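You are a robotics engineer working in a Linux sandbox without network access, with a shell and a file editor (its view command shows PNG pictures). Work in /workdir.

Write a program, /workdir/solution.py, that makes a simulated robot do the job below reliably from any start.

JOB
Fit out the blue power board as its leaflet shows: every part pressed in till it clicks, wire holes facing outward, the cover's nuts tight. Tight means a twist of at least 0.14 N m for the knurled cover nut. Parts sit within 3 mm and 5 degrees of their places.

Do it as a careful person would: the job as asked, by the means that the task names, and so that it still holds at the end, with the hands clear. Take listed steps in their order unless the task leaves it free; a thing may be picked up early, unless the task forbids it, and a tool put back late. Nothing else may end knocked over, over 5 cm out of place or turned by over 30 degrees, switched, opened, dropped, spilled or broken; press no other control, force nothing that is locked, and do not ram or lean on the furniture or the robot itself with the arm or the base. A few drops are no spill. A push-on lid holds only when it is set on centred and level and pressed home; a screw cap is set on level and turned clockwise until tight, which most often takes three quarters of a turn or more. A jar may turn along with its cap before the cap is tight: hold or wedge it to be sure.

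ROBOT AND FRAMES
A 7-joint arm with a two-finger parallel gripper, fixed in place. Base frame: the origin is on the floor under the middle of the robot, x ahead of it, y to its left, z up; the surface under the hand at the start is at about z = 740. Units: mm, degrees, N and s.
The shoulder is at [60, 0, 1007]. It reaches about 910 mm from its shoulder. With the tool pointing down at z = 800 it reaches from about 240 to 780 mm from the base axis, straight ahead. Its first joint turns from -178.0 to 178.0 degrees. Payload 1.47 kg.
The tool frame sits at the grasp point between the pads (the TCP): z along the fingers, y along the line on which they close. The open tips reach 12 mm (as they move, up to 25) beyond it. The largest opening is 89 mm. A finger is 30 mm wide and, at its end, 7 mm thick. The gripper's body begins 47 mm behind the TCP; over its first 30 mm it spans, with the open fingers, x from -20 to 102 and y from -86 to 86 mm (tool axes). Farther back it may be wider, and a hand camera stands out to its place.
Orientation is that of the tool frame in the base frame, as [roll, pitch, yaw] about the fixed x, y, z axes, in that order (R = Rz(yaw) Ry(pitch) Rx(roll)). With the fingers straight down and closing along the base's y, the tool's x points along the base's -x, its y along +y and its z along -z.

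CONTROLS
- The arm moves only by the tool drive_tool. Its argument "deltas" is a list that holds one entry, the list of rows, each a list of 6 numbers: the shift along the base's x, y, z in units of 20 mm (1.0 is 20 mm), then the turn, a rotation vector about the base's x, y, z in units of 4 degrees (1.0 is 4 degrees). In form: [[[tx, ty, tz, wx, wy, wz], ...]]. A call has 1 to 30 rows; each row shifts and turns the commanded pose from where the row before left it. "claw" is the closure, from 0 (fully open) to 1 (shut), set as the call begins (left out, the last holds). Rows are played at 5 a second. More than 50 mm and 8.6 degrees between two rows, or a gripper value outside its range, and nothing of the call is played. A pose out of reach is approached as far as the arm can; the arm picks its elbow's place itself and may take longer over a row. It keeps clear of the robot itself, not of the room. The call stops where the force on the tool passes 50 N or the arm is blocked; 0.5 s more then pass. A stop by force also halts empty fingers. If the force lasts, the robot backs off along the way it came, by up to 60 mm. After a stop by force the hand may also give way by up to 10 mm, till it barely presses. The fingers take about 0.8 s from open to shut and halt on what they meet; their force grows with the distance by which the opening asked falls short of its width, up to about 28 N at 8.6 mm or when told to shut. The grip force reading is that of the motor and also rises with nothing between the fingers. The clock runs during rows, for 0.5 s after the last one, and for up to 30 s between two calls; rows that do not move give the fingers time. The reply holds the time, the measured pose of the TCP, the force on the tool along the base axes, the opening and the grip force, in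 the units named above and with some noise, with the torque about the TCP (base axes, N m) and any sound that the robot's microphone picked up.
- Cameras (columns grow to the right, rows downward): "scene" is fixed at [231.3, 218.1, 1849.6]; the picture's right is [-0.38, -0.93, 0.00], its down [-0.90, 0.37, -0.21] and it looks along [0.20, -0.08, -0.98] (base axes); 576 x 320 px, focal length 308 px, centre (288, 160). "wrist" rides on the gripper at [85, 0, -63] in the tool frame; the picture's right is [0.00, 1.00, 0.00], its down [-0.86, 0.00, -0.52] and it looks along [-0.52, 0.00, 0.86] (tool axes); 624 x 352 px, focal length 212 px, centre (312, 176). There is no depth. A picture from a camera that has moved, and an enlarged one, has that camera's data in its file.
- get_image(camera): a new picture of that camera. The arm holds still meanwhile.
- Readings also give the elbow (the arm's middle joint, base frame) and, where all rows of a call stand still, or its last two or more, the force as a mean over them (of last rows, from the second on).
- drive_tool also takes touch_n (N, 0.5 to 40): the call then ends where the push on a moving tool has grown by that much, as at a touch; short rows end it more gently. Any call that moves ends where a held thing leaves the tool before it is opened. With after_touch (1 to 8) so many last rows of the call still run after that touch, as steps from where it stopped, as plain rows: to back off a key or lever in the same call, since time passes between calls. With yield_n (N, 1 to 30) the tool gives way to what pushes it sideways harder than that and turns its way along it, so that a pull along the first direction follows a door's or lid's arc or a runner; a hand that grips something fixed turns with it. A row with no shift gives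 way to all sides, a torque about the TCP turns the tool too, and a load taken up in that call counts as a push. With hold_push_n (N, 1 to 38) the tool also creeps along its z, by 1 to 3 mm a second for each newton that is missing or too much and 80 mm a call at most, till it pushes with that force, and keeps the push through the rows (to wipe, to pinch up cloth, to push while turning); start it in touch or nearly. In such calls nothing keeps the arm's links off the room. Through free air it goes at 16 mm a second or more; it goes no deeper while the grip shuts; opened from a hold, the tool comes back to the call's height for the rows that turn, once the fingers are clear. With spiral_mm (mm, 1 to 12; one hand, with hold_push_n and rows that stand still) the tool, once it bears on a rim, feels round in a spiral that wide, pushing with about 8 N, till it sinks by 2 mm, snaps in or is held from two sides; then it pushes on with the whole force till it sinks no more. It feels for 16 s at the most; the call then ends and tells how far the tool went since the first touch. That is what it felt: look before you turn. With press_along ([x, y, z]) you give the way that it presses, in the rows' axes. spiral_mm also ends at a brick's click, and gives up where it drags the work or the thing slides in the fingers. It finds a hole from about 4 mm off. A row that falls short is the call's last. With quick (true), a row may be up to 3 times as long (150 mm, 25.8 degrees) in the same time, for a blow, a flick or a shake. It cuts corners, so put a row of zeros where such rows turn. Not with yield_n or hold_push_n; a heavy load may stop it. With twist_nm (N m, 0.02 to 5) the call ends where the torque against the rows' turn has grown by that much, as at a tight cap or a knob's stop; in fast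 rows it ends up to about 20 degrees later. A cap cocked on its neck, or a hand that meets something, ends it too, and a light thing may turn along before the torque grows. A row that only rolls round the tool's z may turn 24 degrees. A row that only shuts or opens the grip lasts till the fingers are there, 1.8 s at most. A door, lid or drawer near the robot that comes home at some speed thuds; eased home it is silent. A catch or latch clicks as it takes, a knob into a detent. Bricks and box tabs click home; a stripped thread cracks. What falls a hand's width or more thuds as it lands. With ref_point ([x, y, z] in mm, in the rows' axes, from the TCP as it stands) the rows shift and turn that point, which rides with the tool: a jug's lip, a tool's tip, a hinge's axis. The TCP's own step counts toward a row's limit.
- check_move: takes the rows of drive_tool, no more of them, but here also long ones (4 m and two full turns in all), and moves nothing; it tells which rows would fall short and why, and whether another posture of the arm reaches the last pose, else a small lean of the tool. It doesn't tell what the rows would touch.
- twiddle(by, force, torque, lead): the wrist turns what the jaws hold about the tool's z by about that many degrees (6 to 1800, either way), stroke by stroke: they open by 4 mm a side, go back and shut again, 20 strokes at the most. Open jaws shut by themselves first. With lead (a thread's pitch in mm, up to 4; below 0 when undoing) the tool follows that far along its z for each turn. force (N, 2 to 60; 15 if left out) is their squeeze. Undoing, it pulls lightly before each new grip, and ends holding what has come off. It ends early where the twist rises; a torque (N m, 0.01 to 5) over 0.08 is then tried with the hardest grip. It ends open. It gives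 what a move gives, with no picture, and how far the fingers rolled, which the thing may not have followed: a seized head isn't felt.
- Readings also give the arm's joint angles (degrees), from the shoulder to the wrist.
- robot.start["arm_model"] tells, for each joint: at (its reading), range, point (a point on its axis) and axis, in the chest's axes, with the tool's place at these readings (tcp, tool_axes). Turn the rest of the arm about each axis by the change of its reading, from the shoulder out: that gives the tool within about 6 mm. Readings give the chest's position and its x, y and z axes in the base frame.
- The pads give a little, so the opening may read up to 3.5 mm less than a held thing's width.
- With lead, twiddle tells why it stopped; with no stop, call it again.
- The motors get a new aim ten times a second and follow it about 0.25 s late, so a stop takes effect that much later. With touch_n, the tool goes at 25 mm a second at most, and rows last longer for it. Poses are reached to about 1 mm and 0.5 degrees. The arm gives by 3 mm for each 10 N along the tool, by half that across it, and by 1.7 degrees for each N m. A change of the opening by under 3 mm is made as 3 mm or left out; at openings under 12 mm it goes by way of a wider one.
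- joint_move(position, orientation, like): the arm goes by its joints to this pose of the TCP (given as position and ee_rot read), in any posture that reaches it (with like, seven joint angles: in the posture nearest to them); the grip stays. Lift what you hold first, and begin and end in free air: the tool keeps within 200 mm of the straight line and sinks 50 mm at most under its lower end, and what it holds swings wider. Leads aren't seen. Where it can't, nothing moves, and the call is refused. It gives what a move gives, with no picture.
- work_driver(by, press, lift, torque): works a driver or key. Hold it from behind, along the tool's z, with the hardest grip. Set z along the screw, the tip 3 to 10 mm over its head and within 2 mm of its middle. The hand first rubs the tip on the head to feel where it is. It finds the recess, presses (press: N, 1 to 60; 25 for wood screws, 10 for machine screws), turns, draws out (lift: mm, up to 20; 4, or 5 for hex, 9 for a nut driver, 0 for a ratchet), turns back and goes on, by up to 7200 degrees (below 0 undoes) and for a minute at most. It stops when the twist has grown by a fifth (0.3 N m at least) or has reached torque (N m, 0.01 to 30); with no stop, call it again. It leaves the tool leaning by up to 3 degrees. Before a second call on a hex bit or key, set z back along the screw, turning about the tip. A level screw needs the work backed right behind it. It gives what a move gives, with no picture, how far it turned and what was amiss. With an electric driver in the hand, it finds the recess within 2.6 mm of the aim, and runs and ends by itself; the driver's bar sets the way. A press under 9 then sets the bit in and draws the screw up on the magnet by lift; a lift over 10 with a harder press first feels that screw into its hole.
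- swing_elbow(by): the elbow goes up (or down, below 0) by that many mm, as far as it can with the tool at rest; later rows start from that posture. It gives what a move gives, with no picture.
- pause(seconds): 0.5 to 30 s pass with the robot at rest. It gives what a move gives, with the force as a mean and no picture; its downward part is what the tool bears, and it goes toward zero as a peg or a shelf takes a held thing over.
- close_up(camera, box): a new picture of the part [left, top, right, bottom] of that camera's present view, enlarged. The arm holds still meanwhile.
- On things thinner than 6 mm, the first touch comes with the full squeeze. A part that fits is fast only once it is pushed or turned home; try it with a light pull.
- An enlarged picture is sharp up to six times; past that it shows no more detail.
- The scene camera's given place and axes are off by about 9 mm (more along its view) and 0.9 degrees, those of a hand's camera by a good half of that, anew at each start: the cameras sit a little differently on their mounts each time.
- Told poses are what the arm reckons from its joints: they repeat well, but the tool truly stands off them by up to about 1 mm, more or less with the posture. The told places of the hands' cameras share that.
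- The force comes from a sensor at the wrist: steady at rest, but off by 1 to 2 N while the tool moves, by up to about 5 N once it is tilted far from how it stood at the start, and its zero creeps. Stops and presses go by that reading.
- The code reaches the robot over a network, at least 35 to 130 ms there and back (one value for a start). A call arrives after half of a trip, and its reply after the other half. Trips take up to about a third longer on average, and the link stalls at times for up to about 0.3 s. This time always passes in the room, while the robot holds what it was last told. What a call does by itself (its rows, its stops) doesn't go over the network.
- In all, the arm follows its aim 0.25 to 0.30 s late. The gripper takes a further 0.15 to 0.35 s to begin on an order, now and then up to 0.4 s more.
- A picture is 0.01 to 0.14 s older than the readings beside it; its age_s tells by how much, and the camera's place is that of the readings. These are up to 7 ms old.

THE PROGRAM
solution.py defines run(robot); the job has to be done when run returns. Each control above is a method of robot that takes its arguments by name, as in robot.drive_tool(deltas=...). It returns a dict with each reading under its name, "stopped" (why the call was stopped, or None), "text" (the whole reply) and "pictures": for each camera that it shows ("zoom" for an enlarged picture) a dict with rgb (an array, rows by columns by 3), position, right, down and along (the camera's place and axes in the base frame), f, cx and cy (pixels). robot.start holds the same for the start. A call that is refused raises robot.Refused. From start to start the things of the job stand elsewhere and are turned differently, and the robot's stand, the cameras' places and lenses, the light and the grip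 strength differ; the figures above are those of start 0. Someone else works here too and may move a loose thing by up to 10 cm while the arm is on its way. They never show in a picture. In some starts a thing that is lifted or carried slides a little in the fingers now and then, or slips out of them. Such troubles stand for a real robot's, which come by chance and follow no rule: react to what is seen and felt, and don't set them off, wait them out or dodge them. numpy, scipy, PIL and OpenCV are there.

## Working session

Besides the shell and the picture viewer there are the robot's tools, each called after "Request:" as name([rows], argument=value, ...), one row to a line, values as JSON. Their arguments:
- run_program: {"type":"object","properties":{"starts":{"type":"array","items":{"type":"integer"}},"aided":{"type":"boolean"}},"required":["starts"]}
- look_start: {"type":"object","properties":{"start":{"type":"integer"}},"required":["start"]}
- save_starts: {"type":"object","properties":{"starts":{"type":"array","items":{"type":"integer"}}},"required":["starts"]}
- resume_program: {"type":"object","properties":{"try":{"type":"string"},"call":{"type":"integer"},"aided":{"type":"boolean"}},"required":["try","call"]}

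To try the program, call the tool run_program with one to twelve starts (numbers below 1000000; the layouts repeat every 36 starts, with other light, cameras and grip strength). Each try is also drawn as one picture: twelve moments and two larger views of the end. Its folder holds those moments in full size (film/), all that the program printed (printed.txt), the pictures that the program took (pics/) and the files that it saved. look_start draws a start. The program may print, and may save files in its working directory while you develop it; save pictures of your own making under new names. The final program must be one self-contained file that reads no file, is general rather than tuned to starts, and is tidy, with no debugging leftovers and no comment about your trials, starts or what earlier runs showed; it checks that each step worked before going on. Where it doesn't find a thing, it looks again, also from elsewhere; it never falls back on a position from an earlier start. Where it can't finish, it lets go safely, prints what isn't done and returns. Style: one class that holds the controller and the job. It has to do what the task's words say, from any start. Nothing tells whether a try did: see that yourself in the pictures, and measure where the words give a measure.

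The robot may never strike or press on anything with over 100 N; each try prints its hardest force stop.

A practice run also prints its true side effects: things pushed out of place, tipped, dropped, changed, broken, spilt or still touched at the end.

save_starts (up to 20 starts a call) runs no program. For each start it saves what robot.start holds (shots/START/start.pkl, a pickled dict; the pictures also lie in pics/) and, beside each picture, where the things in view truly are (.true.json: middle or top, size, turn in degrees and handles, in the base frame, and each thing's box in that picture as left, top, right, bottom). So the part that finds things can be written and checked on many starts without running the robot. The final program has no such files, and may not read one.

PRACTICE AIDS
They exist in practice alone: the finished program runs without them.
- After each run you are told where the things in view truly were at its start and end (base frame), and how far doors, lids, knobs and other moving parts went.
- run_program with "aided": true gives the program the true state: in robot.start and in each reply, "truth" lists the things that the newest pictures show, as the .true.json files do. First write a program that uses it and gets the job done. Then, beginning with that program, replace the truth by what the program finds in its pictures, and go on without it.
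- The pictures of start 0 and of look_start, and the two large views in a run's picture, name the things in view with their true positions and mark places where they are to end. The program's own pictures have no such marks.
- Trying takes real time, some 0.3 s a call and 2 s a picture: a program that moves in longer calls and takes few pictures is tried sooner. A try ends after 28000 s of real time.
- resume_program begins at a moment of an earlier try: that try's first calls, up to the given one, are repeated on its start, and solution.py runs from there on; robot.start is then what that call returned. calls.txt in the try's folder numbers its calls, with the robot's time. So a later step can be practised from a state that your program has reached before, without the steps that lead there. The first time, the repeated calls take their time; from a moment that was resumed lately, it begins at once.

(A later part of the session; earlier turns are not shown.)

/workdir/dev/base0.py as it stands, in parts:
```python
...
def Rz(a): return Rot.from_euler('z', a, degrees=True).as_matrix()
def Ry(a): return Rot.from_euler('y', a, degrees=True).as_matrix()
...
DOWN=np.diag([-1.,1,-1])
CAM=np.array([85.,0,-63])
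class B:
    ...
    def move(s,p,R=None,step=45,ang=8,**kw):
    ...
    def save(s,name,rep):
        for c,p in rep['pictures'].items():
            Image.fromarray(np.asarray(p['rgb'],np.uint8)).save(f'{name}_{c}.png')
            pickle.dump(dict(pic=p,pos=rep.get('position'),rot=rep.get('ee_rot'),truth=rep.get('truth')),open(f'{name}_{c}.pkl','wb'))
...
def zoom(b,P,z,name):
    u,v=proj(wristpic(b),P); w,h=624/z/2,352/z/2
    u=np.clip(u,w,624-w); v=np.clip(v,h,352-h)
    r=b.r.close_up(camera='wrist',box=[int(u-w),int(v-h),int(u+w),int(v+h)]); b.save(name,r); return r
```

View /workdir/pics/leaf.png

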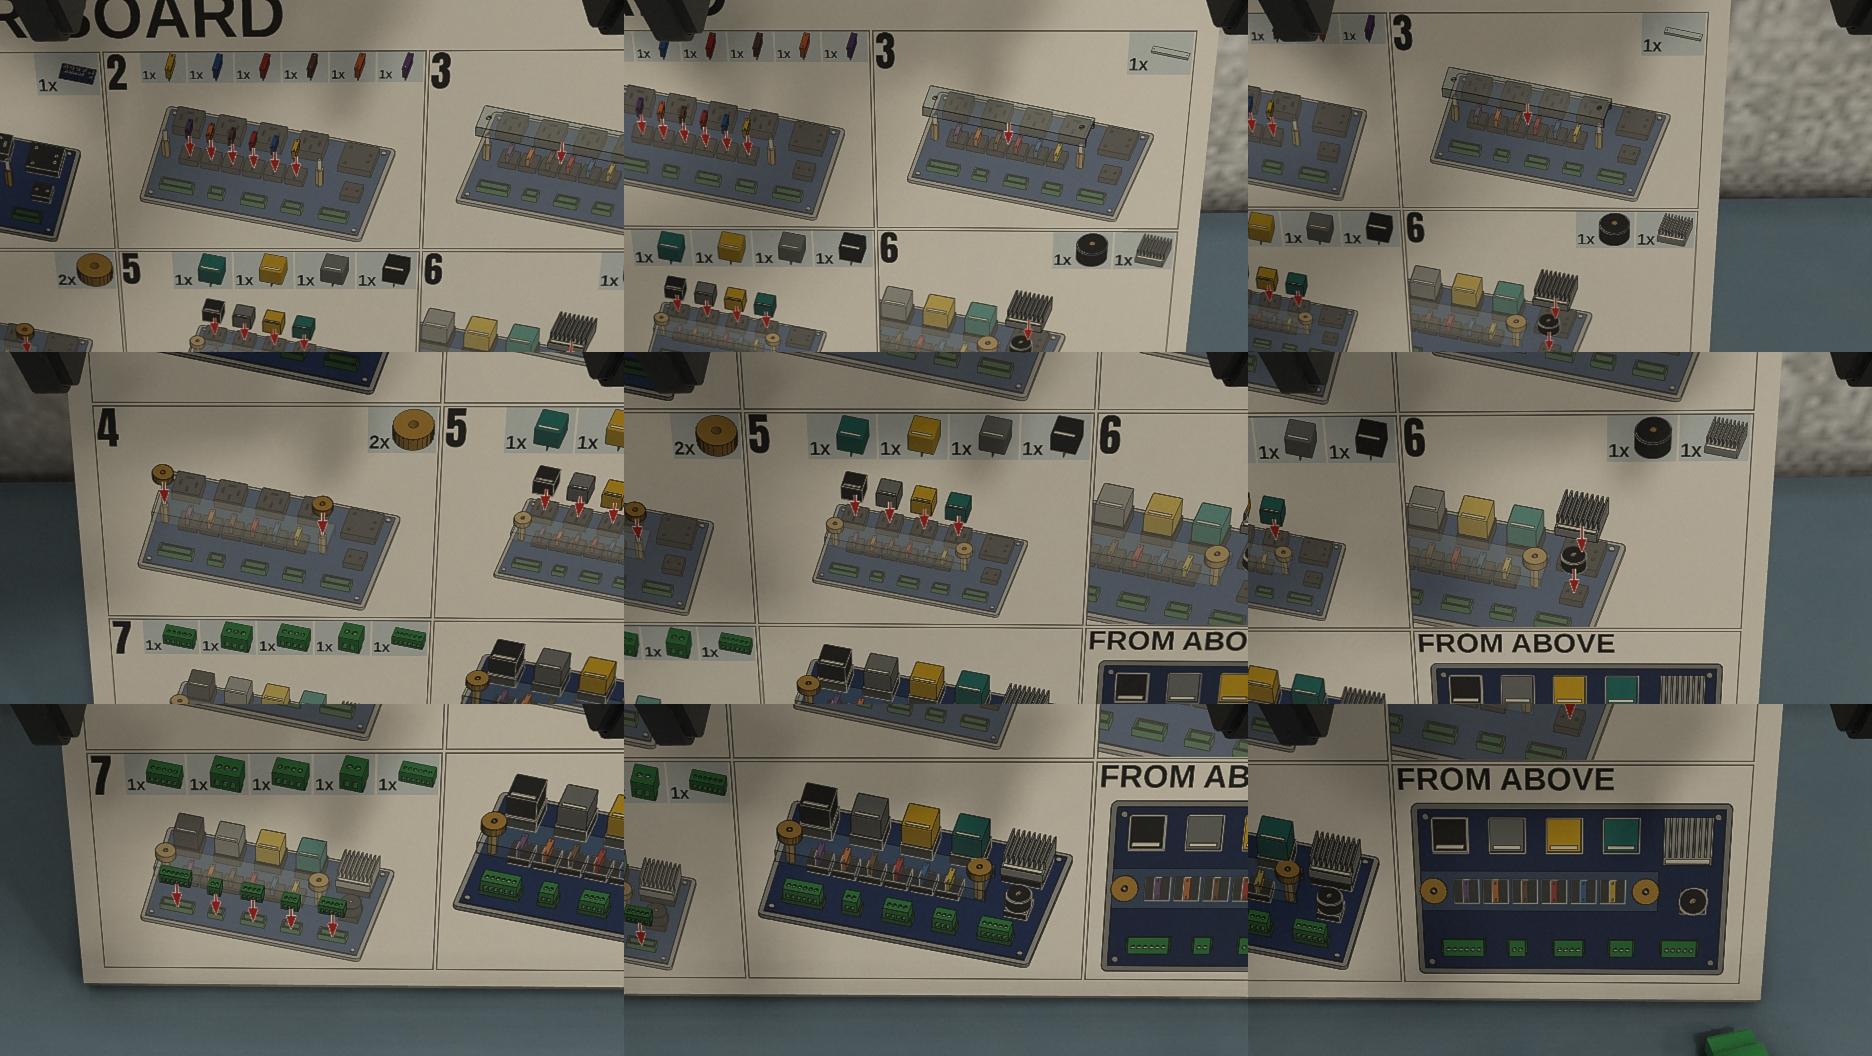

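View /workdir/pics/p0.png

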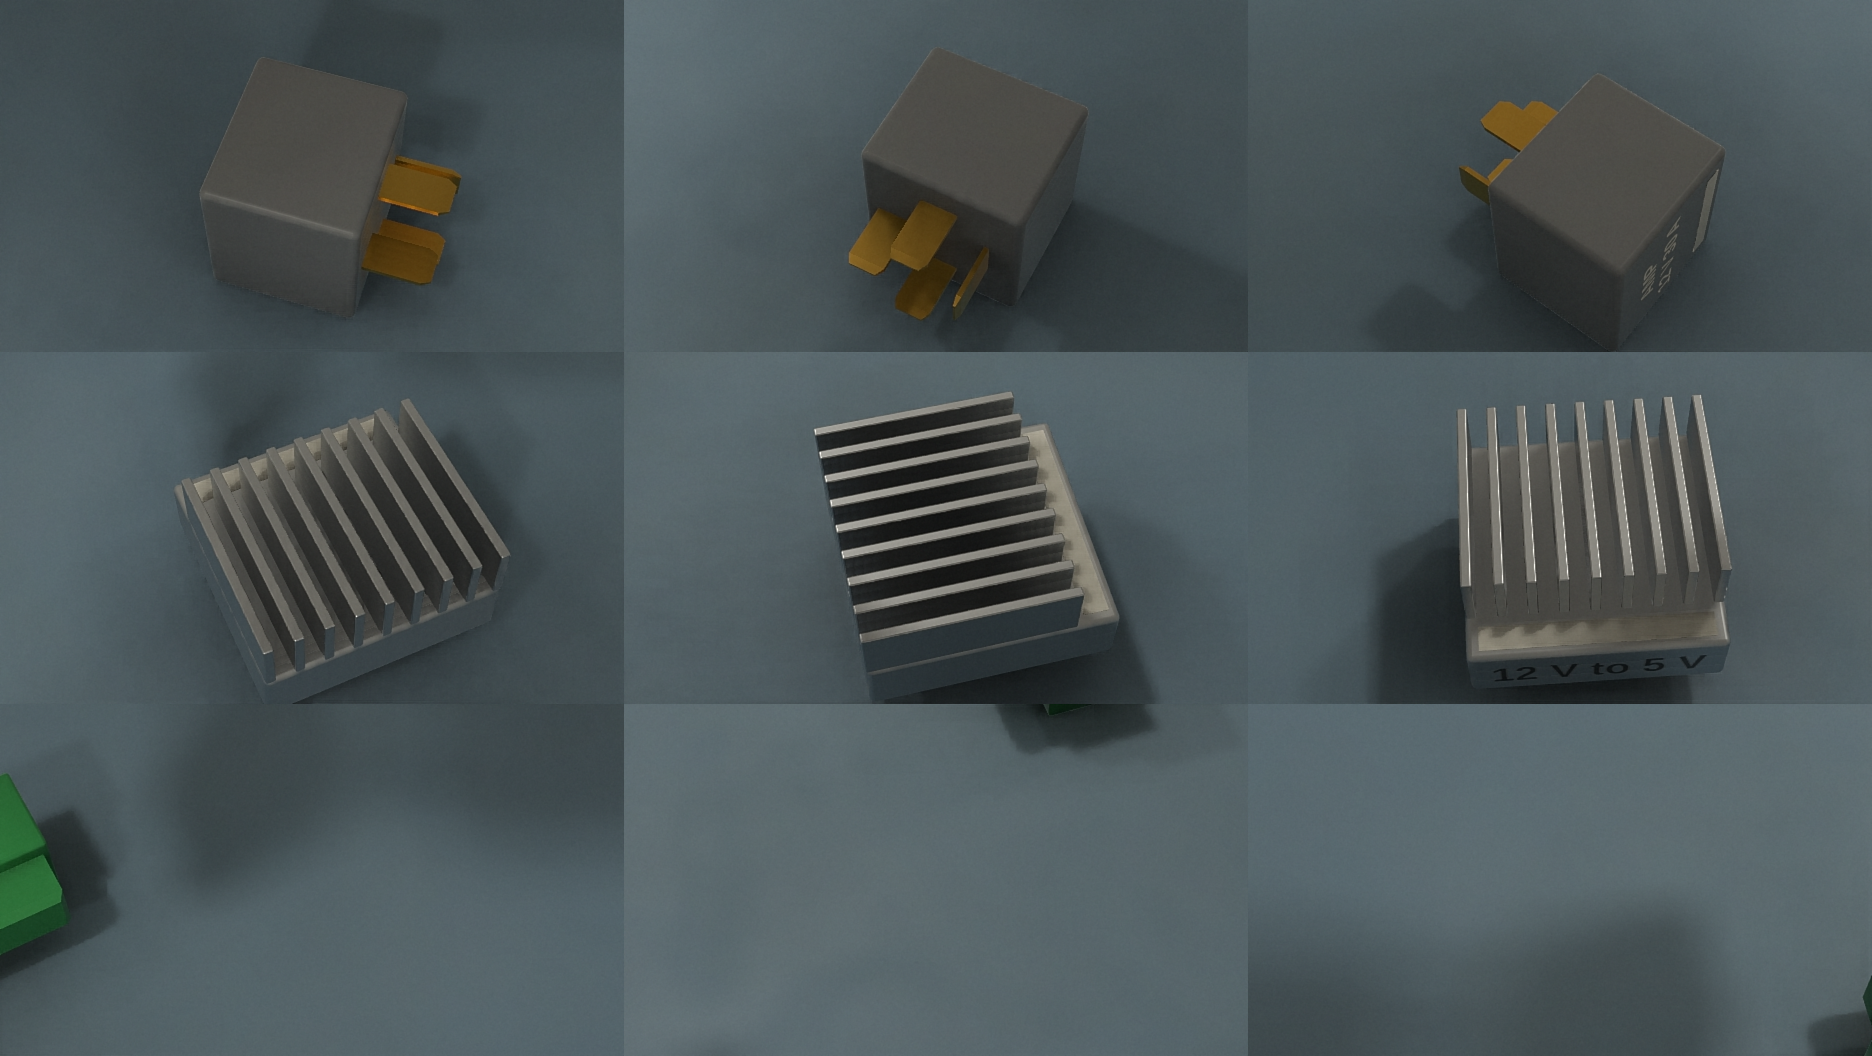

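View /workdir/pics/p1.png

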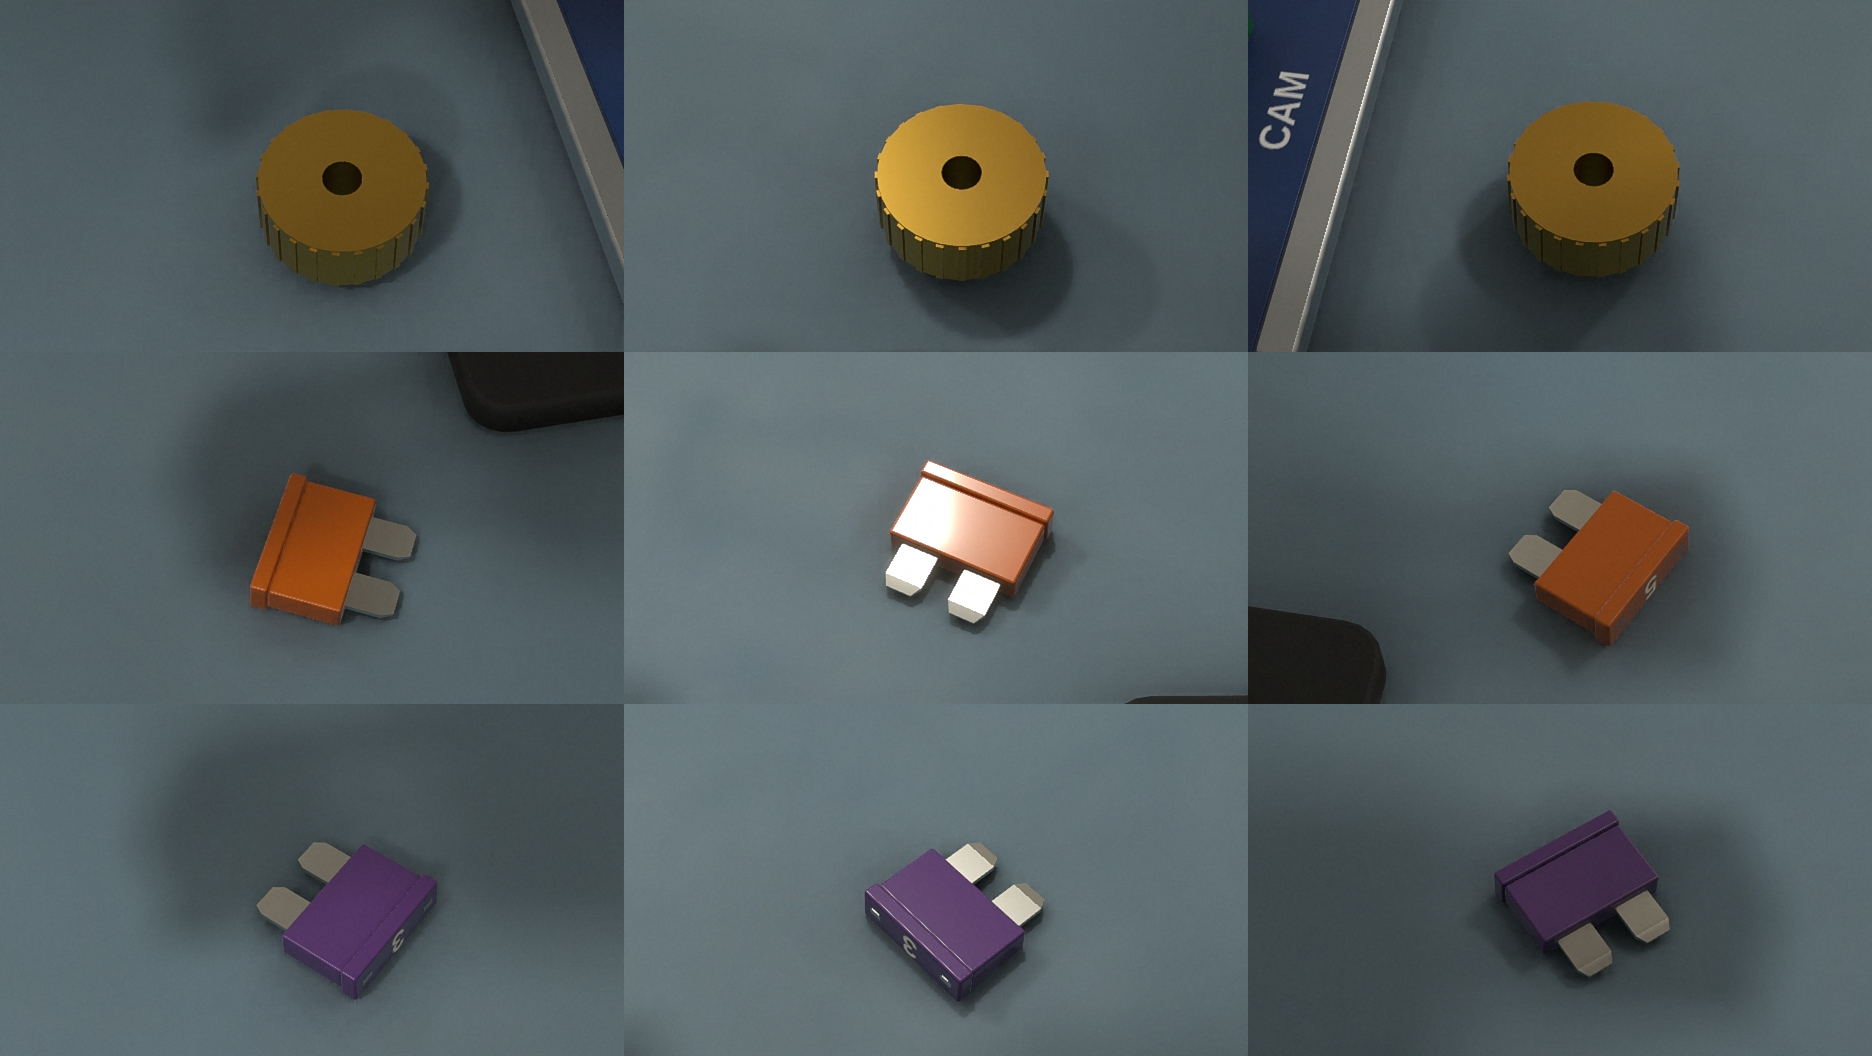

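View /workdir/pics/fing.png

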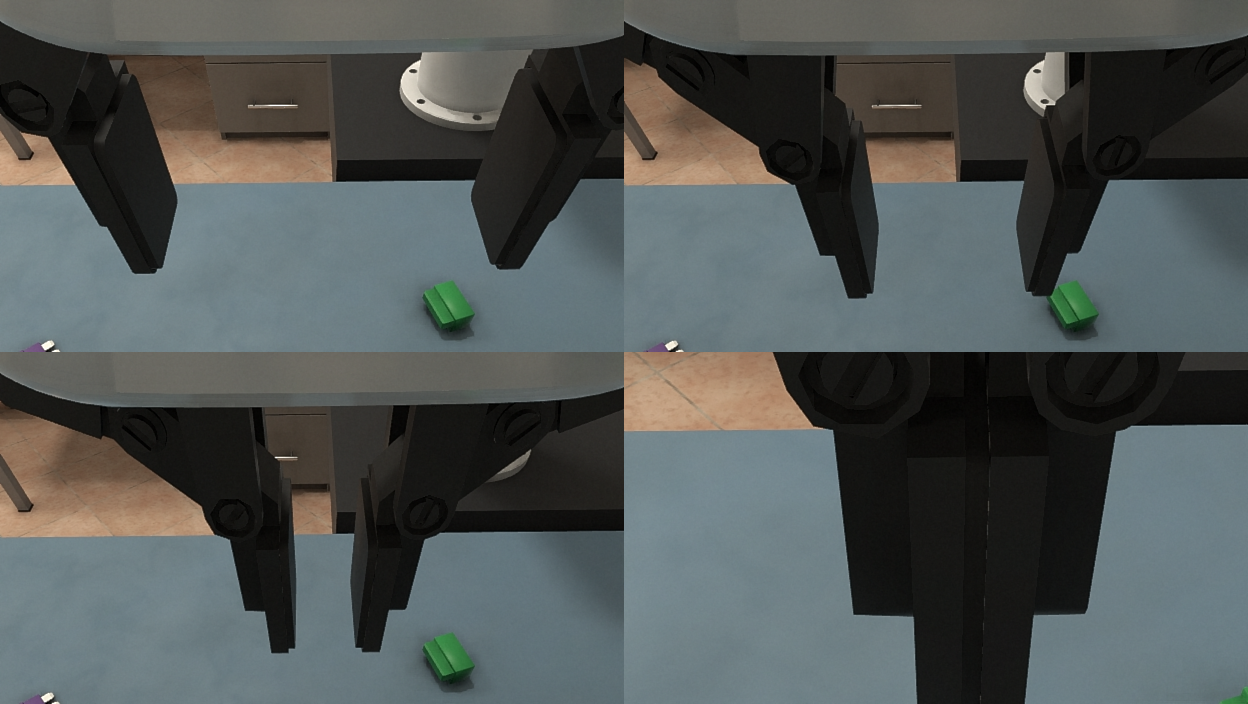

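```bash
cd /workdir; python3 - <<'E'
import json,pickle,collections
odd=collections.defaultdict(list); rng=collections.defaultdict(list)
for s in range(36):
    d=json.load(open(f'shots/{s}/pics/000_scene.true.json'))
    w=json.load(open(f'shots/{s}/pics/000_wrist.true.json'))
    T={t['name']:t for t in d['things']+w['things']}
    b=T['blue power board'];c=T['clear fuse cover']
    print(s,b['centre'][:2],b['yaw'],'cover',c['centre'],c['yaw'],c['tilt'],end=' | ' if s%2==0 else '\n')
    for t in T.values():
        k=t['name'].split()[-1]
        rng[k].append(t['centre'])
        odd[k].append((t['tilt'],t['foot_top_z'][0]))
import numpy as np
for k in odd:
    print(k,np.min(rng[k],0),np.max(rng[k],0),sorted(collections.Counter((int(a),int(b)) for a,b in odd[k]).items()))
from PIL import Image
ims=[Image.open(f'shots/{s}/pics/000_scene.png').resize((320,178)) for s in range(36)]
M=Image.new('RGB',(320*6,178*6))
for i,im in enumerate(ims): M.paste(im,((i%6)*320,(i//6)*178))
M.save('pics/m.png')
E
```

```text
0 [545.0, 53.0] -89.0 cover [665.0, 76.0, 747.0] -89.0 0 | 1 [560.0, -6.0] -93.0 cover [673.0, -12.0, 747.0] -90.0 0
2 [534.0, -25.0] -89.0 cover [679.0, 8.0, 747.0] -89.0 0 | 3 [371.0, 48.0] -84.0 cover [618.0, -42.0, 747.0] -82.0 0
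4 [602.0, 193.0] -90.0 cover [714.0, 176.0, 747.0] -93.0 0 | 5 [439.0, -11.0] -30.0 cover [639.0, -51.0, 747.0] 91.0 0
6 [544.0, -21.0] -93.0 cover [688.0, -14.0, 747.0] -88.0 0 | 7 [540.0, -1.0] -91.0 cover [653.0, 10.0, 747.0] -89.0 0
8 [548.0, -12.0] -90.0 cover [671.0, -6.0, 747.0] -91.0 0 | 9 [543.0, 44.0] -92.0 cover [670.0, 80.0, 747.0] -89.0 0
10 [548.0, -12.0] -90.0 cover [660.0, -52.0, 747.0] -88.0 0 | 11 [546.0, -10.0] -92.0 cover [709.0, -44.0, 747.0] -94.0 0
12 [404.0, 143.0] 2.0 cover [674.0, 144.0, 747.0] -86.0 0 | 13 [548.0, -12.0] -90.0 cover [673.0, 11.0, 747.0] -76.0 0
14 [466.0, 94.0] -171.0 cover [673.0, 102.0, 747.0] -88.0 0 | 15 [598.0, 88.0] -90.0 cover [734.0, 86.0, 747.0] -104.0 0
16 [548.0, 88.0] -90.0 cover [720.0, 107.0, 747.0] 87.0 0 | 17 [543.0, 128.0] -90.0 cover [725.0, 224.0, 747.0] -86.0 0
18 [548.0, 88.0] -90.0 cover [667.0, 79.0, 747.0] -97.0 0 | 19 [537.0, 92.0] -84.0 cover [666.0, 76.0, 747.0] -92.0 0
20 [545.0, 1.0] -92.0 cover [373.0, 40.0, 747.0] 74.0 0 | 21 [548.0, 138.0] -90.0 cover [665.0, 167.0, 747.0] 85.0 0
22 [545.0, 94.0] -91.0 cover [673.0, 88.0, 747.0] -90.0 0 | 23 [490.0, 139.0] 167.0 cover [696.0, 135.0, 747.0] -91.0 0
24 [612.0, 123.0] -92.0 cover [723.0, 138.0, 747.0] -90.0 0 | 25 [548.0, -12.0] -90.0 cover [671.0, 4.0, 747.0] -82.0 0
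26 [598.0, 38.0] -90.0 cover [768.0, 48.0, 747.0] -89.0 0 | 27 [556.0, -16.0] -89.0 cover [673.0, -12.0, 747.0] -90.0 0
28 [537.0, -102.0] -90.0 cover [381.0, -10.0, 747.0] 97.0 0 | 29 [555.0, 178.0] -88.0 cover [705.0, 193.0, 747.0] -92.0 0
30 [601.0, 151.0] -90.0 cover [749.0, 107.0, 747.0] -70.0 0 | 31 [455.0, -127.0] 177.0 cover [665.0, -123.0, 747.0] -86.0 0
32 [560.0, 46.0] -87.0 cover [720.0, 33.0, 747.0] -101.0 0 | 33 [423.0, 53.0] -178.0 cover [628.0, -12.0, 747.0] 68.0 0
34 [598.0, 138.0] -90.0 cover [708.0, 145.0, 747.0] -89.0 0 | 35 [548.0, 38.0] -90.0 cover [666.0, 40.0, 747.0] -89.0 0
board [ 371. -127.  765.] [612. 193. 765.] [((0, 740), 36)]
cover [ 373. -123.  747.] [768. 224. 747.] [((0, 740), 36)]
relay [ 290. -162.  754.] [792. 514. 765.] [((0, 746), 3), ((0, 747), 2), ((1, 747), 1), ((74, 737), 1), ((86, 739), 1), ((87, 739), 1), ((90, 740), 99), ((90, 746), 24), ((91, 740), 1), ((93, 746), 1), ((95, 746), 1), ((97, 740), 1), ((97, 746), 1), ((101, 740), 2), ((102, 740), 1), ((104, 740), 1), ((110, 740), 1), ((180, 740), 1)]
fuse [ 274. -479.  742.] [828. 278. 758.] [((0, 748), 2), ((19, 745), 1), ((32, 745), 1), ((61, 738), 1), ((72, 737), 2), ((80, 738), 1), ((82, 744), 1), ((85, 739), 2), ((87, 739), 145), ((87, 745), 47), ((90, 745), 1), ((91, 740), 1), ((94, 740), 1), ((95, 740), 1), ((98, 740), 1), ((104, 740), 1), ((106, 740), 1), ((115, 740), 1), ((180, 740), 2)]
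module [319.  15. 754.] [832. 545. 761.] [((0, 740), 33), ((4, 745), 1), ((16, 738), 1), ((28, 734), 1)]
buzzer [ 330. -140.  751.] [761. 559. 756.] [((0, 740), 33), ((0, 746), 1), ((29, 740), 1), ((90, 737), 1)]
terminal [ 281. -370.  747.] [844. 289. 755.] [((53, 735), 1), ((90, 740), 58), ((90, 746), 14), ((97, 746), 1), ((98, 740), 1), ((180, 740), 1)]
```

View /workdir/pics/m.png

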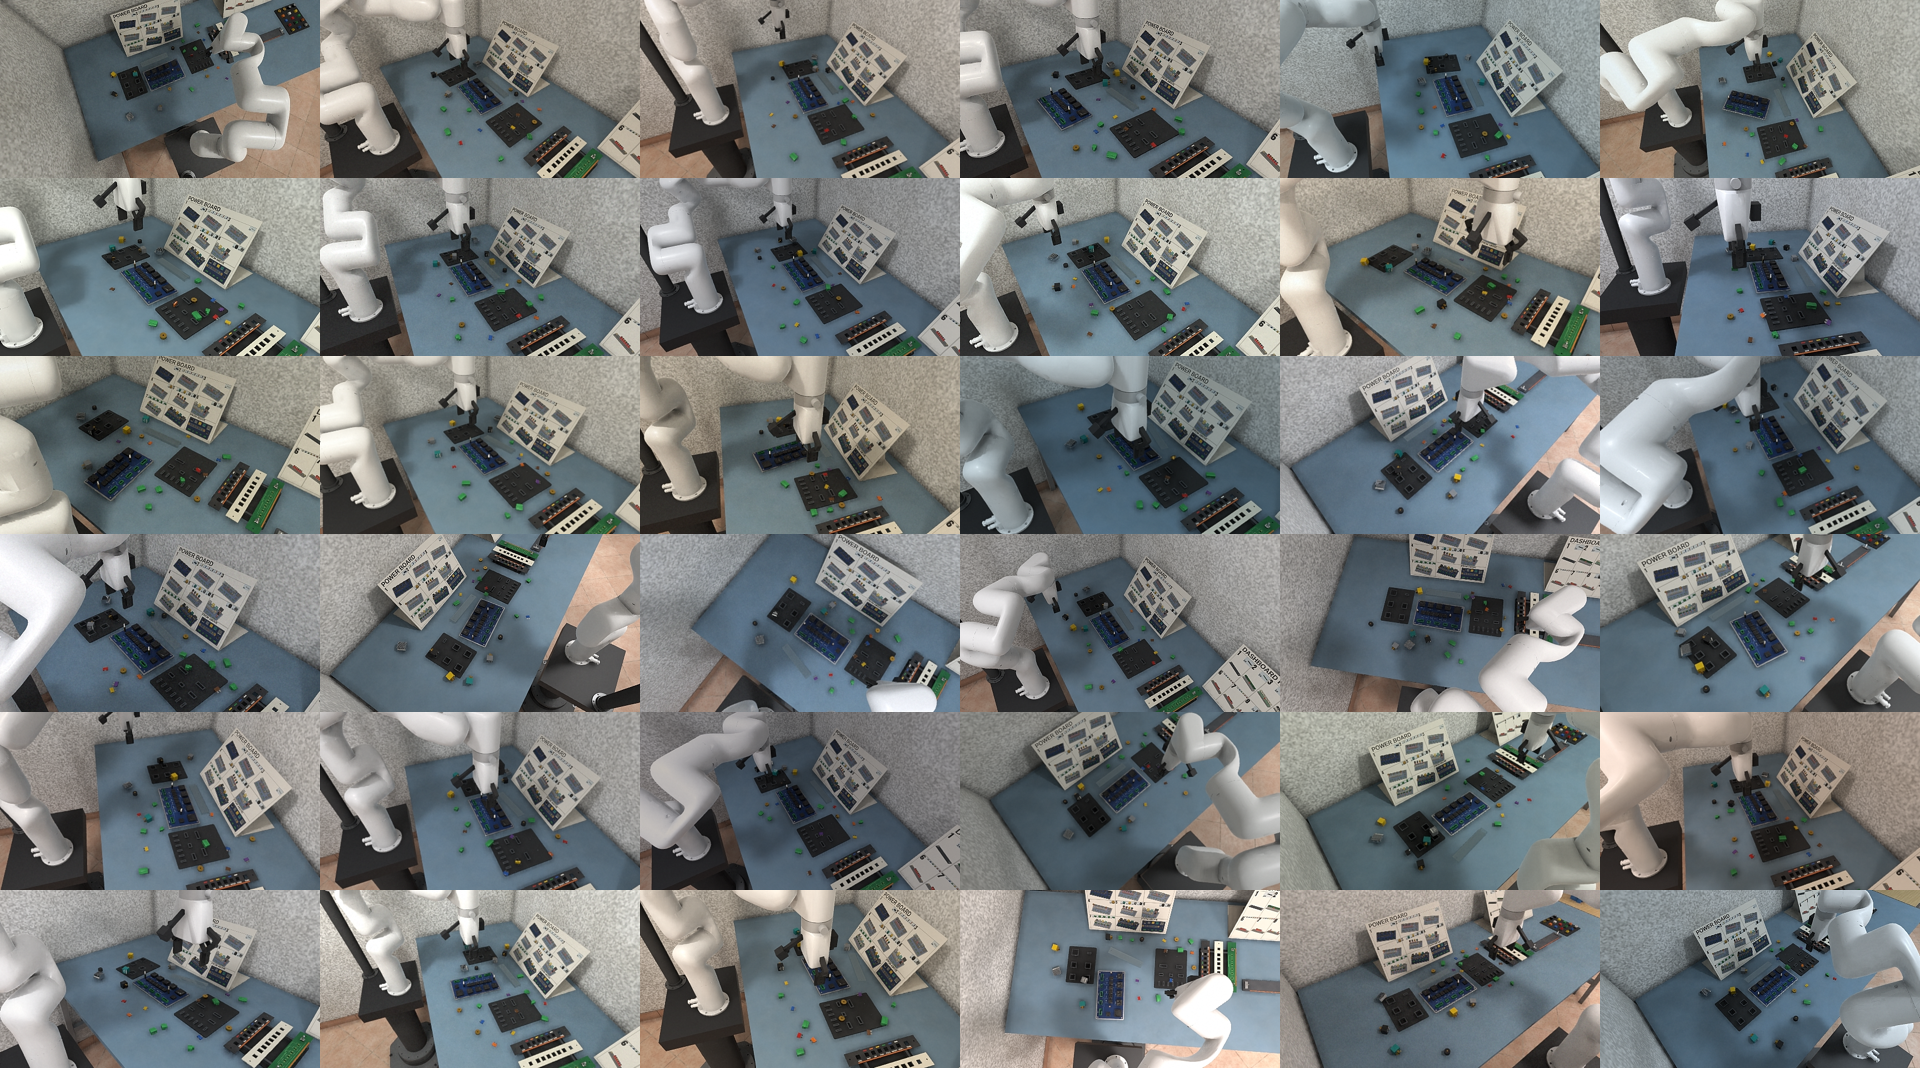

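```bash
cd /workdir; cat >> dev/base0.py <<'E'
def lookR(az,el):
    # camera looks from azimuth az (camera side), el = angle of the optical axis from vertical
    return Rz(az)@Ry(31.2-el)@Rz(180)@DOWN if False else Rz(az)@Ry(el-31.2)@Rz(180)@DOWN
ALONG=np.array([-0.517,0,0.856])
def look(b,P,az,el,dist,z,name):
    R=lookR(az,el); c=np.array(P,float)-R@ALONG*dist
    r=b.move(c-R@CAM,R)
    e=np.linalg.norm(np.array(r['position'])-(c-R@CAM))
    if e>4: print('short',name,e)
    return zoom(b,P,z,name)
E
cat dev/base0.py > solution.py; cat >> solution.py <<'E'
def run(robot):
    b=B(robot)
    b.last=robot.joint_move(position=[450,0,950],orientation=[180,0,0],like=[0,0,0,100,0,80,0])
    def show(t): print(t,b.last['clock'],b.last['position'],b.last['ee_rot'],b.last['joint angles'])
    show('jm')
    for i in range(2):
        b.last=robot.drive_tool(deltas=[[[0]*6]*2]); show('zero')
    for i in range(6):
        b.last=robot.drive_tool(deltas=[[[0.01,0,0,0,0,0]]]); show('+0.2x')
    for i in range(4):
        b.last=robot.drive_tool(deltas=[[[-0.025,0,0,0,0,0]]]); show('-0.5x')
    for i in range(4):
        b.last=robot.drive_tool(deltas=[[[0,0.05,0,0,0,0]]]); show('+1y')
    for i in range(6):
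        b.last=robot.drive_tool(deltas=[[[0,1.0*(-1)**i,0,0,0,0]]*3]); show('+-60y')
    print(robot.check_move(deltas=[[[10,0,-5,0,0,0],[10,0,0,0,0,0],[0,0,0,0,0,50]]]))
    C=[545,53,745]
    for k,(az,el,d) in enumerate([(0,10,240),(90,10,240),(150,25,260),(80,40,260),(0,35,250),(-80,40,260),(-150,25,260),(-90,10,240)]):
        look(b,C,az,el,d,1.9,f'cal{k}')
    # details; board x = -y, board y = +x
    def W(u,v,z): return np.array([545+v+0.0175*u,53-u+0.0175*v,z])
    for nm,P in [('relsock',W(-10,45,755)),('fusesock',W(-20,0,755)),('modsock',W(98,42,752)),('buzsock',W(90,-8,755)),('head',W(-70,-52,750)),('stud',W(-107,0,770))]:
        for k,(az,el) in enumerate([(-90,5),(-150,45),(-60,45)]):
            look(b,P,az,el,190,6 if nm not in('head',) else 5,f'{nm}{k}')
    b.move([450,0,950],Rz(180)@DOWN)
    for nm,P in [('trayA',[570,-215,750]),('trayB',[575,265,750])]:
        for k,(az,el) in enumerate([(0,5),(-90,40),(90,40)]):
            look(b,P,az,el,260,1.7,f'{nm}{k}')
    for nm,P in [('fnest',[492,-190,750]),('tnest',[548,-190,750]),('four',[633,-215,753]),('two',[645,-138,753])]:
        for k,(az,el,d) in enumerate([(0,5,190),(-120,45,170),(0,45,170),(120,45,170)]):
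            look(b,P,az,el,d,6,f'{nm}{k}')
    for nm,P in [('buz',[697,-76,750]),('cov',[665,76,747]),('covend',[665,-5,747])]:
        for k,(az,el,d) in enumerate([(150,55,200),(90,65,200)] if nm=='buz' else [(150,30,200),(90,45,200)]):
            look(b,P,az,el,d,2 if nm=='cov' else 6,f'{nm}{k}')
    b.move([450,0,950],Rz(180)@DOWN)
    for k,(az,el,d) in enumerate([(-60,70,200),(0,70,200),(60,70,200)]):
        look(b,[367,362,752],az,el,d,6,f'modlow{k}')
E
```

```text
(no output)
```

Request:
run_program(starts=[0], aided=true)

```text
start 0: the program ran to its end; ended at 198 s after 140 calls; force stops 0; side effects: none; picture: runs/006_start0/film.png
truly, at the start (base frame, mm): blue power board middle [545.0, 53.0, 765.0], turned -89.0 degrees; clear fuse cover middle [665.0, 76.0, 747.0], turned -89.0 degrees; black relay middle [540.0, 404.0, 754.0], turned -136.0 degrees; grey relay middle [345.0, 166.0, 754.0], turned -28.0 degrees; yellow relay middle [668.0, 371.0, 754.0], turned 118.0 degrees; teal relay middle [620.0, 232.0, 761.0], turned 169.0 degrees; purple blade fuse middle [356.0, -325.0, 742.0], turned 132.0 degrees; orange blade fuse middle [452.0, -309.0, 742.0], turned -26.0 degrees; brown blade fuse middle [744.0, -298.0, 742.0], turned -75.0 degrees; red blade fuse middle [595.0, -173.0, 756.0], turned -12.0 degrees; blue blade fuse middle [673.0, -306.0, 742.0], turned 130.0 degrees; yellow blade fuse middle [469.0, -217.0, 749.0], turned -178.0 degrees; finned converter module middle [367.0, 362.0, 754.0], turned -167.0 degrees; round alarm buzzer middle [697.0, -76.0, 751.0], turned -34.0 degrees; six pole terminal middle [798.0, -312.0, 747.0], turned -86.0 degrees; two pole terminal middle [645.0, -138.0,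 753.0], turned 113.0 degrees
truly, at the end (base frame, mm): blue power board middle [545.0, 53.0, 765.0], turned -89.0 degrees; clear fuse cover middle [665.0, 76.0, 747.0], turned -89.0 degrees; black relay middle [540.0, 404.0, 754.0], turned -136.0 degrees; grey relay middle [345.0, 166.0, 754.0], turned -28.0 degrees; teal relay middle [620.0, 232.0, 761.0], turned 169.0 degrees; finned converter module middle [367.0, 362.0, 754.0], turned -167.0 degrees; round alarm buzzer middle [697.0, -76.0, 751.0], turned -34.0 degrees; six pole terminal middle [798.0, -312.0, 747.0], turned -86.0 degrees; four pole terminal middle [633.0, -215.0, 753.0], turned 108.0 degrees; three pole terminal middle [722.0, -164.0, 747.0], turned -77.0 degrees; knurled cover nut middle [421.0, -211.0, 746.0], turned 134.0 degrees; relay holder middle [573.0, 273.0, 749.0], turned -90.0 degrees
aches the last pose from here)', 'truth': [{'name': 'blue power board', 'centre': [545.0, 53.0, 765.0], 'size': [256.0, 146.0, 50.0], 'yaw': -89.0, 'tilt': 0, 'foot_top_z': [740.0, 790.0]}, {'name': 'clear fuse cover', 'centre': [665.0, 76.0, 747.0], 'size': [194.0, 34.0, 15.0], 'yaw': -89.0, 'tilt': 0, 'foot_top_z': [740.0, 755.0]}, {'name': 'black relay', 'centre': [540.0, 404.0, 754.0], 'size': [28.0, 28.0, 36.0], 'yaw': -136.0, 'tilt': 90, 'foot_top_z': [740.0, 768.0]}, {'name': 'grey relay', 'centre': [345.0, 166.0, 754.0], 'size': [28.0, 28.0, 36.0], 'yaw': -28.0, 'tilt': 90, 'foot_top_z': [740.0, 768.0]}, {'name': 'yellow relay', 'centre': [668.0, 371.0, 754.0], 'size': [28.0, 28.0, 36.0], 'yaw': 118.0, 'tilt': 90, 'foot_top_z': [740.0, 768.0]}, {'name': 'teal relay', 'centre': [620.0, 232.0, 761.0], 'size': [28.0, 28.0, 36.0], 'yaw': 169.0, 'tilt': 95, 'foot_top_z': [746.0, 777.0]}, {'name':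 'purple blade fuse', 'centre': [356.0, -325.0, 742.0], 'size': [5.0, 19.0, 19.0], 'yaw': 132.0, 'tilt': 87, 'foot_top_z': [739.0, 746.0]}, {'name': 'orange blade fuse', 'centre': [452.0, -309.0, 742.0], 'size': [5.0, 19.0, 19.0], 'yaw': -26.0, 'tilt': 87, 'foot_top_z': [739.0, 746.0]}, {'name': 'brown blade fuse', 'centre': [744.0, -298.0, 742.0], 'size': [5.0, 19.0, 19.0], 'yaw': -75.0, 'tilt': 87, 'foot_top_z': [739.0, 746.0]}, {'name': 'red blade fuse', 'centre': [595.0, -173.0, 756.0], 'size': [5.0, 19.0, 19.0], 'yaw': -12.0, 'tilt': 19, 'foot_top_z': [745.0, 768.0]}, {'name': 'blue blade fuse', 'centre': [673.0, -306.0, 742.0], 'size': [5.0, 19.0, 19.0], 'yaw': 130.0, 'tilt': 87, 'foot_top_z': [739.0, 746.0]}, {'name': 'yellow blade fuse', 'centre': [469.0, -217.0, 749.0], 'size': [5.0, 19.0, 19.0], 'yaw': -178.0, 'tilt': 180, 'foot_top_z': [740.0, 759.0]}, {'name': 'finned converter module', 'centre': [367.0, 362.0, 754.0], 'size': [40.0, 40.0, 28.0], 'yaw': -167.0, 'tilt': 0, 'foot_top_z': [740.0, 768.0]}, {'name': 'round alarm buzzer', 'centre': [697.0, -76.0, 751.0], 'size': [24.0, 24.0, 21.0], 'yaw': -34.0, 'tilt': 0, 'foot_top_z': [740.0, 761.0]}, {'name': 'six pole terminal', 'centre': [798.0, -312.0, 747.0], 'size': [34.0, 15.0, 22.0], 'yaw': -86.0, 'tilt': 90, 'foot_top_z': [740.0, 755.0]}, {'name': 'two pole terminal', 'centre': [645.0, -138.0, 753.0], 'size': [14.0, 15.0, 22.0], 'yaw': 113.0, 'tilt': 90, 'foot_top_z': [746.0, 760.0]}], 'pictures': {}}
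short trayA2 60.75275068047154
short trayB0 465.99580587079197
short modlow2 80.09802074275004
```

```bash
cd /workdir; cut -c1-600 runs/006_start0/printed.txt; cat > dev/mont.py <<'E'
import sys,glob
from PIL import Image, ImageDraw
def mont(files,out,cols=3,scale=1.0,rot=True,gain=1):
    ims=[Image.open(f).convert('RGB') for f in files]
    if rot: ims=[i.rotate(180) for i in ims]
    if gain!=1: ims=[i.point(lambda v:min(255,int(255*(v/255)**(1/gain)))) for i in ims]
    w,h=int(max(i.size[0] for i in ims)*scale),int(max(i.size[1] for i in ims)*scale)
    M=Image.new('RGB',(w*cols,h*((len(ims)+cols-1)//cols)))
    for i,im in enumerate(ims):
        im=im.resize((int(im.size[0]*scale),int(im.size[1]*scale)),Image.LANCZOS); ImageDraw.Draw(im).text((3,3),files[i].split('/')[-1][:-4],fill=(255,255,0))
        M.paste(im,((i%cols)*w,(i//cols)*h))
    M.save(out)
if __name__=='__main__':
    d=sys.argv[1]; fs=[]
    for p in sys.argv[3:]: fs+=sorted(glob.glob(f'{d}/{p}*.png'))
    mont(fs,sys.argv[2],gain=1.6)
E
python3 dev/mont.py runs/006_start0 pics/a.png relsock fusesock modsock;python3 dev/mont.py runs/006_start0 pics/b.png buzsock head stud; python3 dev/mont.py runs/006_start0 pics/c.png four two fnest0;
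```

```text
jm 3.7 [449.5, 0.1, 950.0] [179.9, 0.0, 0.0] [0.5, -14.2, -0.4, 134.7, -0.2, 59.5, 0.3]
zero 4.8 [449.5, -0.1, 949.9] [179.9, 0.0, -0.1] [0.5, -14.2, -0.4, 134.7, -0.2, 59.5, 0.3]
zero 5.7 [449.5, -0.1, 950.0] [179.9, 0.0, -0.1] [0.5, -14.2, -0.4, 134.7, -0.2, 59.5, 0.3]
+0.2x 6.5 [449.5, -0.1, 950.0] [179.9, 0.0, -0.1] [0.5, -14.2, -0.4, 134.7, -0.2, 59.5, 0.3]
+0.2x 7.3 [450.4, -0.5, 949.9] [179.9, 0.0, -0.1] [0.5, -14.0, -0.5, 134.5, -0.2, 59.5, 0.3]
+0.2x 8.1 [450.3, -0.4, 949.9] [179.9, 0.0, -0.1] [0.5, -14.0, -0.5, 134.5, -0.2, 59.5, 0.3]
+0.2x 8.8 [451.0, 0.4, 949.9] [179.9, 0.0, -0.1] [0.5, -13.9, -0.4, 134.5, -0.2, 59.5, 0.4]
+0.2x 9.6 [450.9, 0.3, 949.8] [179.9, 0.0, -0.1] [0.5, -13.9, -0.4, 134.5, -0.2, 59.5, 0.4]
+0.2x 10.4 [450.9, 0.3, 949.9] [179.9, 0.0, -0.1] [0.5, -13.9, -0.4, 134.5, -0.2, 59.5, 0.4]
-0.5x 11.1 [450.9, 0.3, 949.8] [179.9, 0.0, -0.1] [0.5, -13.9, -0.4, 134.5, -0.2, 59.5, 0.4]
-0.5x 11.9 [450.9, 0.3, 949.9] [179.9, 0.0, -0.1] [0.5, -13.9, -0.4, 134.5, -0.2, 59.5, 0.4]
-0.5x 12.7 [449.6, -0.3, 949.6] [179.9, 0.0, -0.1] [0.5, -14.2, -0.5, 134.7, -0.2, 59.5, 0.3]
-0.5x 13.4 [449.6, -0.3, 949.6] [179.9, 0.0, -0.1] [0.5, -14.2, -0.4, 134.7, -0.2, 59.5, 0.3]
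+1y 14.2 [448.9, 1.4, 949.6] [179.9, 0.0, -0.1] [0.6, -14.3, -0.3, 134.8, -0.2, 59.5, 0.5]
+1y 15.0 [449.3, 2.3, 949.8] [179.9, 0.0, -0.1] [0.6, -14.2, -0.2, 134.7, -0.2, 59.5, 0.6]
+1y 15.8 [449.6, 3.0, 949.7] [179.9, 0.0, -0.1] [0.7, -14.1, -0.2, 134.7, -0.1, 59.5, 0.7]
+1y 16.5 [449.0, 3.9, 949.9] [179.9, 0.0, -0.2] [0.7, -14.3, -0.1, 134.8, -0.1, 59.5, 0.8]
+-60y 17.7 [449.3, 64.2, 950.1] [179.8, 0.0, -0.1] [4.1, -13.2, 5.0, 133.7, 1.2, 59.5, 8.6]
+-60y 18.9 [448.5, 3.8, 949.8] [-180.0, 0.0, -0.1] [0.7, -14.3, -0.1, 134.9, -0.1, 59.5, 0.7]
+-60y 20.0 [449.2, 64.6, 950.0] [179.8, 0.0, -0.1] [4.2, -13.2, 5.1, 133.7, 1.2, 59.5, 8.6]
+-60y 21.2 [448.8, 4.1, 949.8] [-180.0, 0.0, -0.1] [0.7, -14.3, -0.1, 134.9, -0.1, 59.5, 0.7]
+-60y 22.4 [449.2, 64.6, 949.9] [179.8, 0.0, -0.1] [4.1, -13.2, 5.1, 133.7, 1.2, 59.5, 8.6]
+-60y 23.6 [448.8, 3.7, 950.0] [-180.0, 0.0, -0.1] [0.7, -14.3, -0.1, 134.8, 0.0, 59.5, 0.7]
{'stopped': None, 'text': 'would fall short: row 2, 3 (row 2: the arm is stretched; short by 71.0 mm and 0.0 degrees; no clear posture reaches the last pose from here)', 'would fall short': 'row 2, 3 (row 2: the arm is stretched; short by 71.0 mm and 0.0 degrees; no clear posture reaches the last pose from here)', 'truth': [{'name': 'blue power board', 'centre': [545.0, 53.0, 765.0], 'size': [256.0, 146.0, 50.0], 'yaw': -89.0, 'tilt': 0, 'foot_top_z': [740.0, 790.0]}, {'name': 'clear fuse cover', 'centre': [665.0, 76.0, 747.0], 'size': [194.0, 34.0, 15.0], 'yaw': -89.0, 'tilt': 0, 'foot_top_z'
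short trayA2 60.75275068047154
short trayB0 465.99580587079197
short modlow2 80.09802074275004
```

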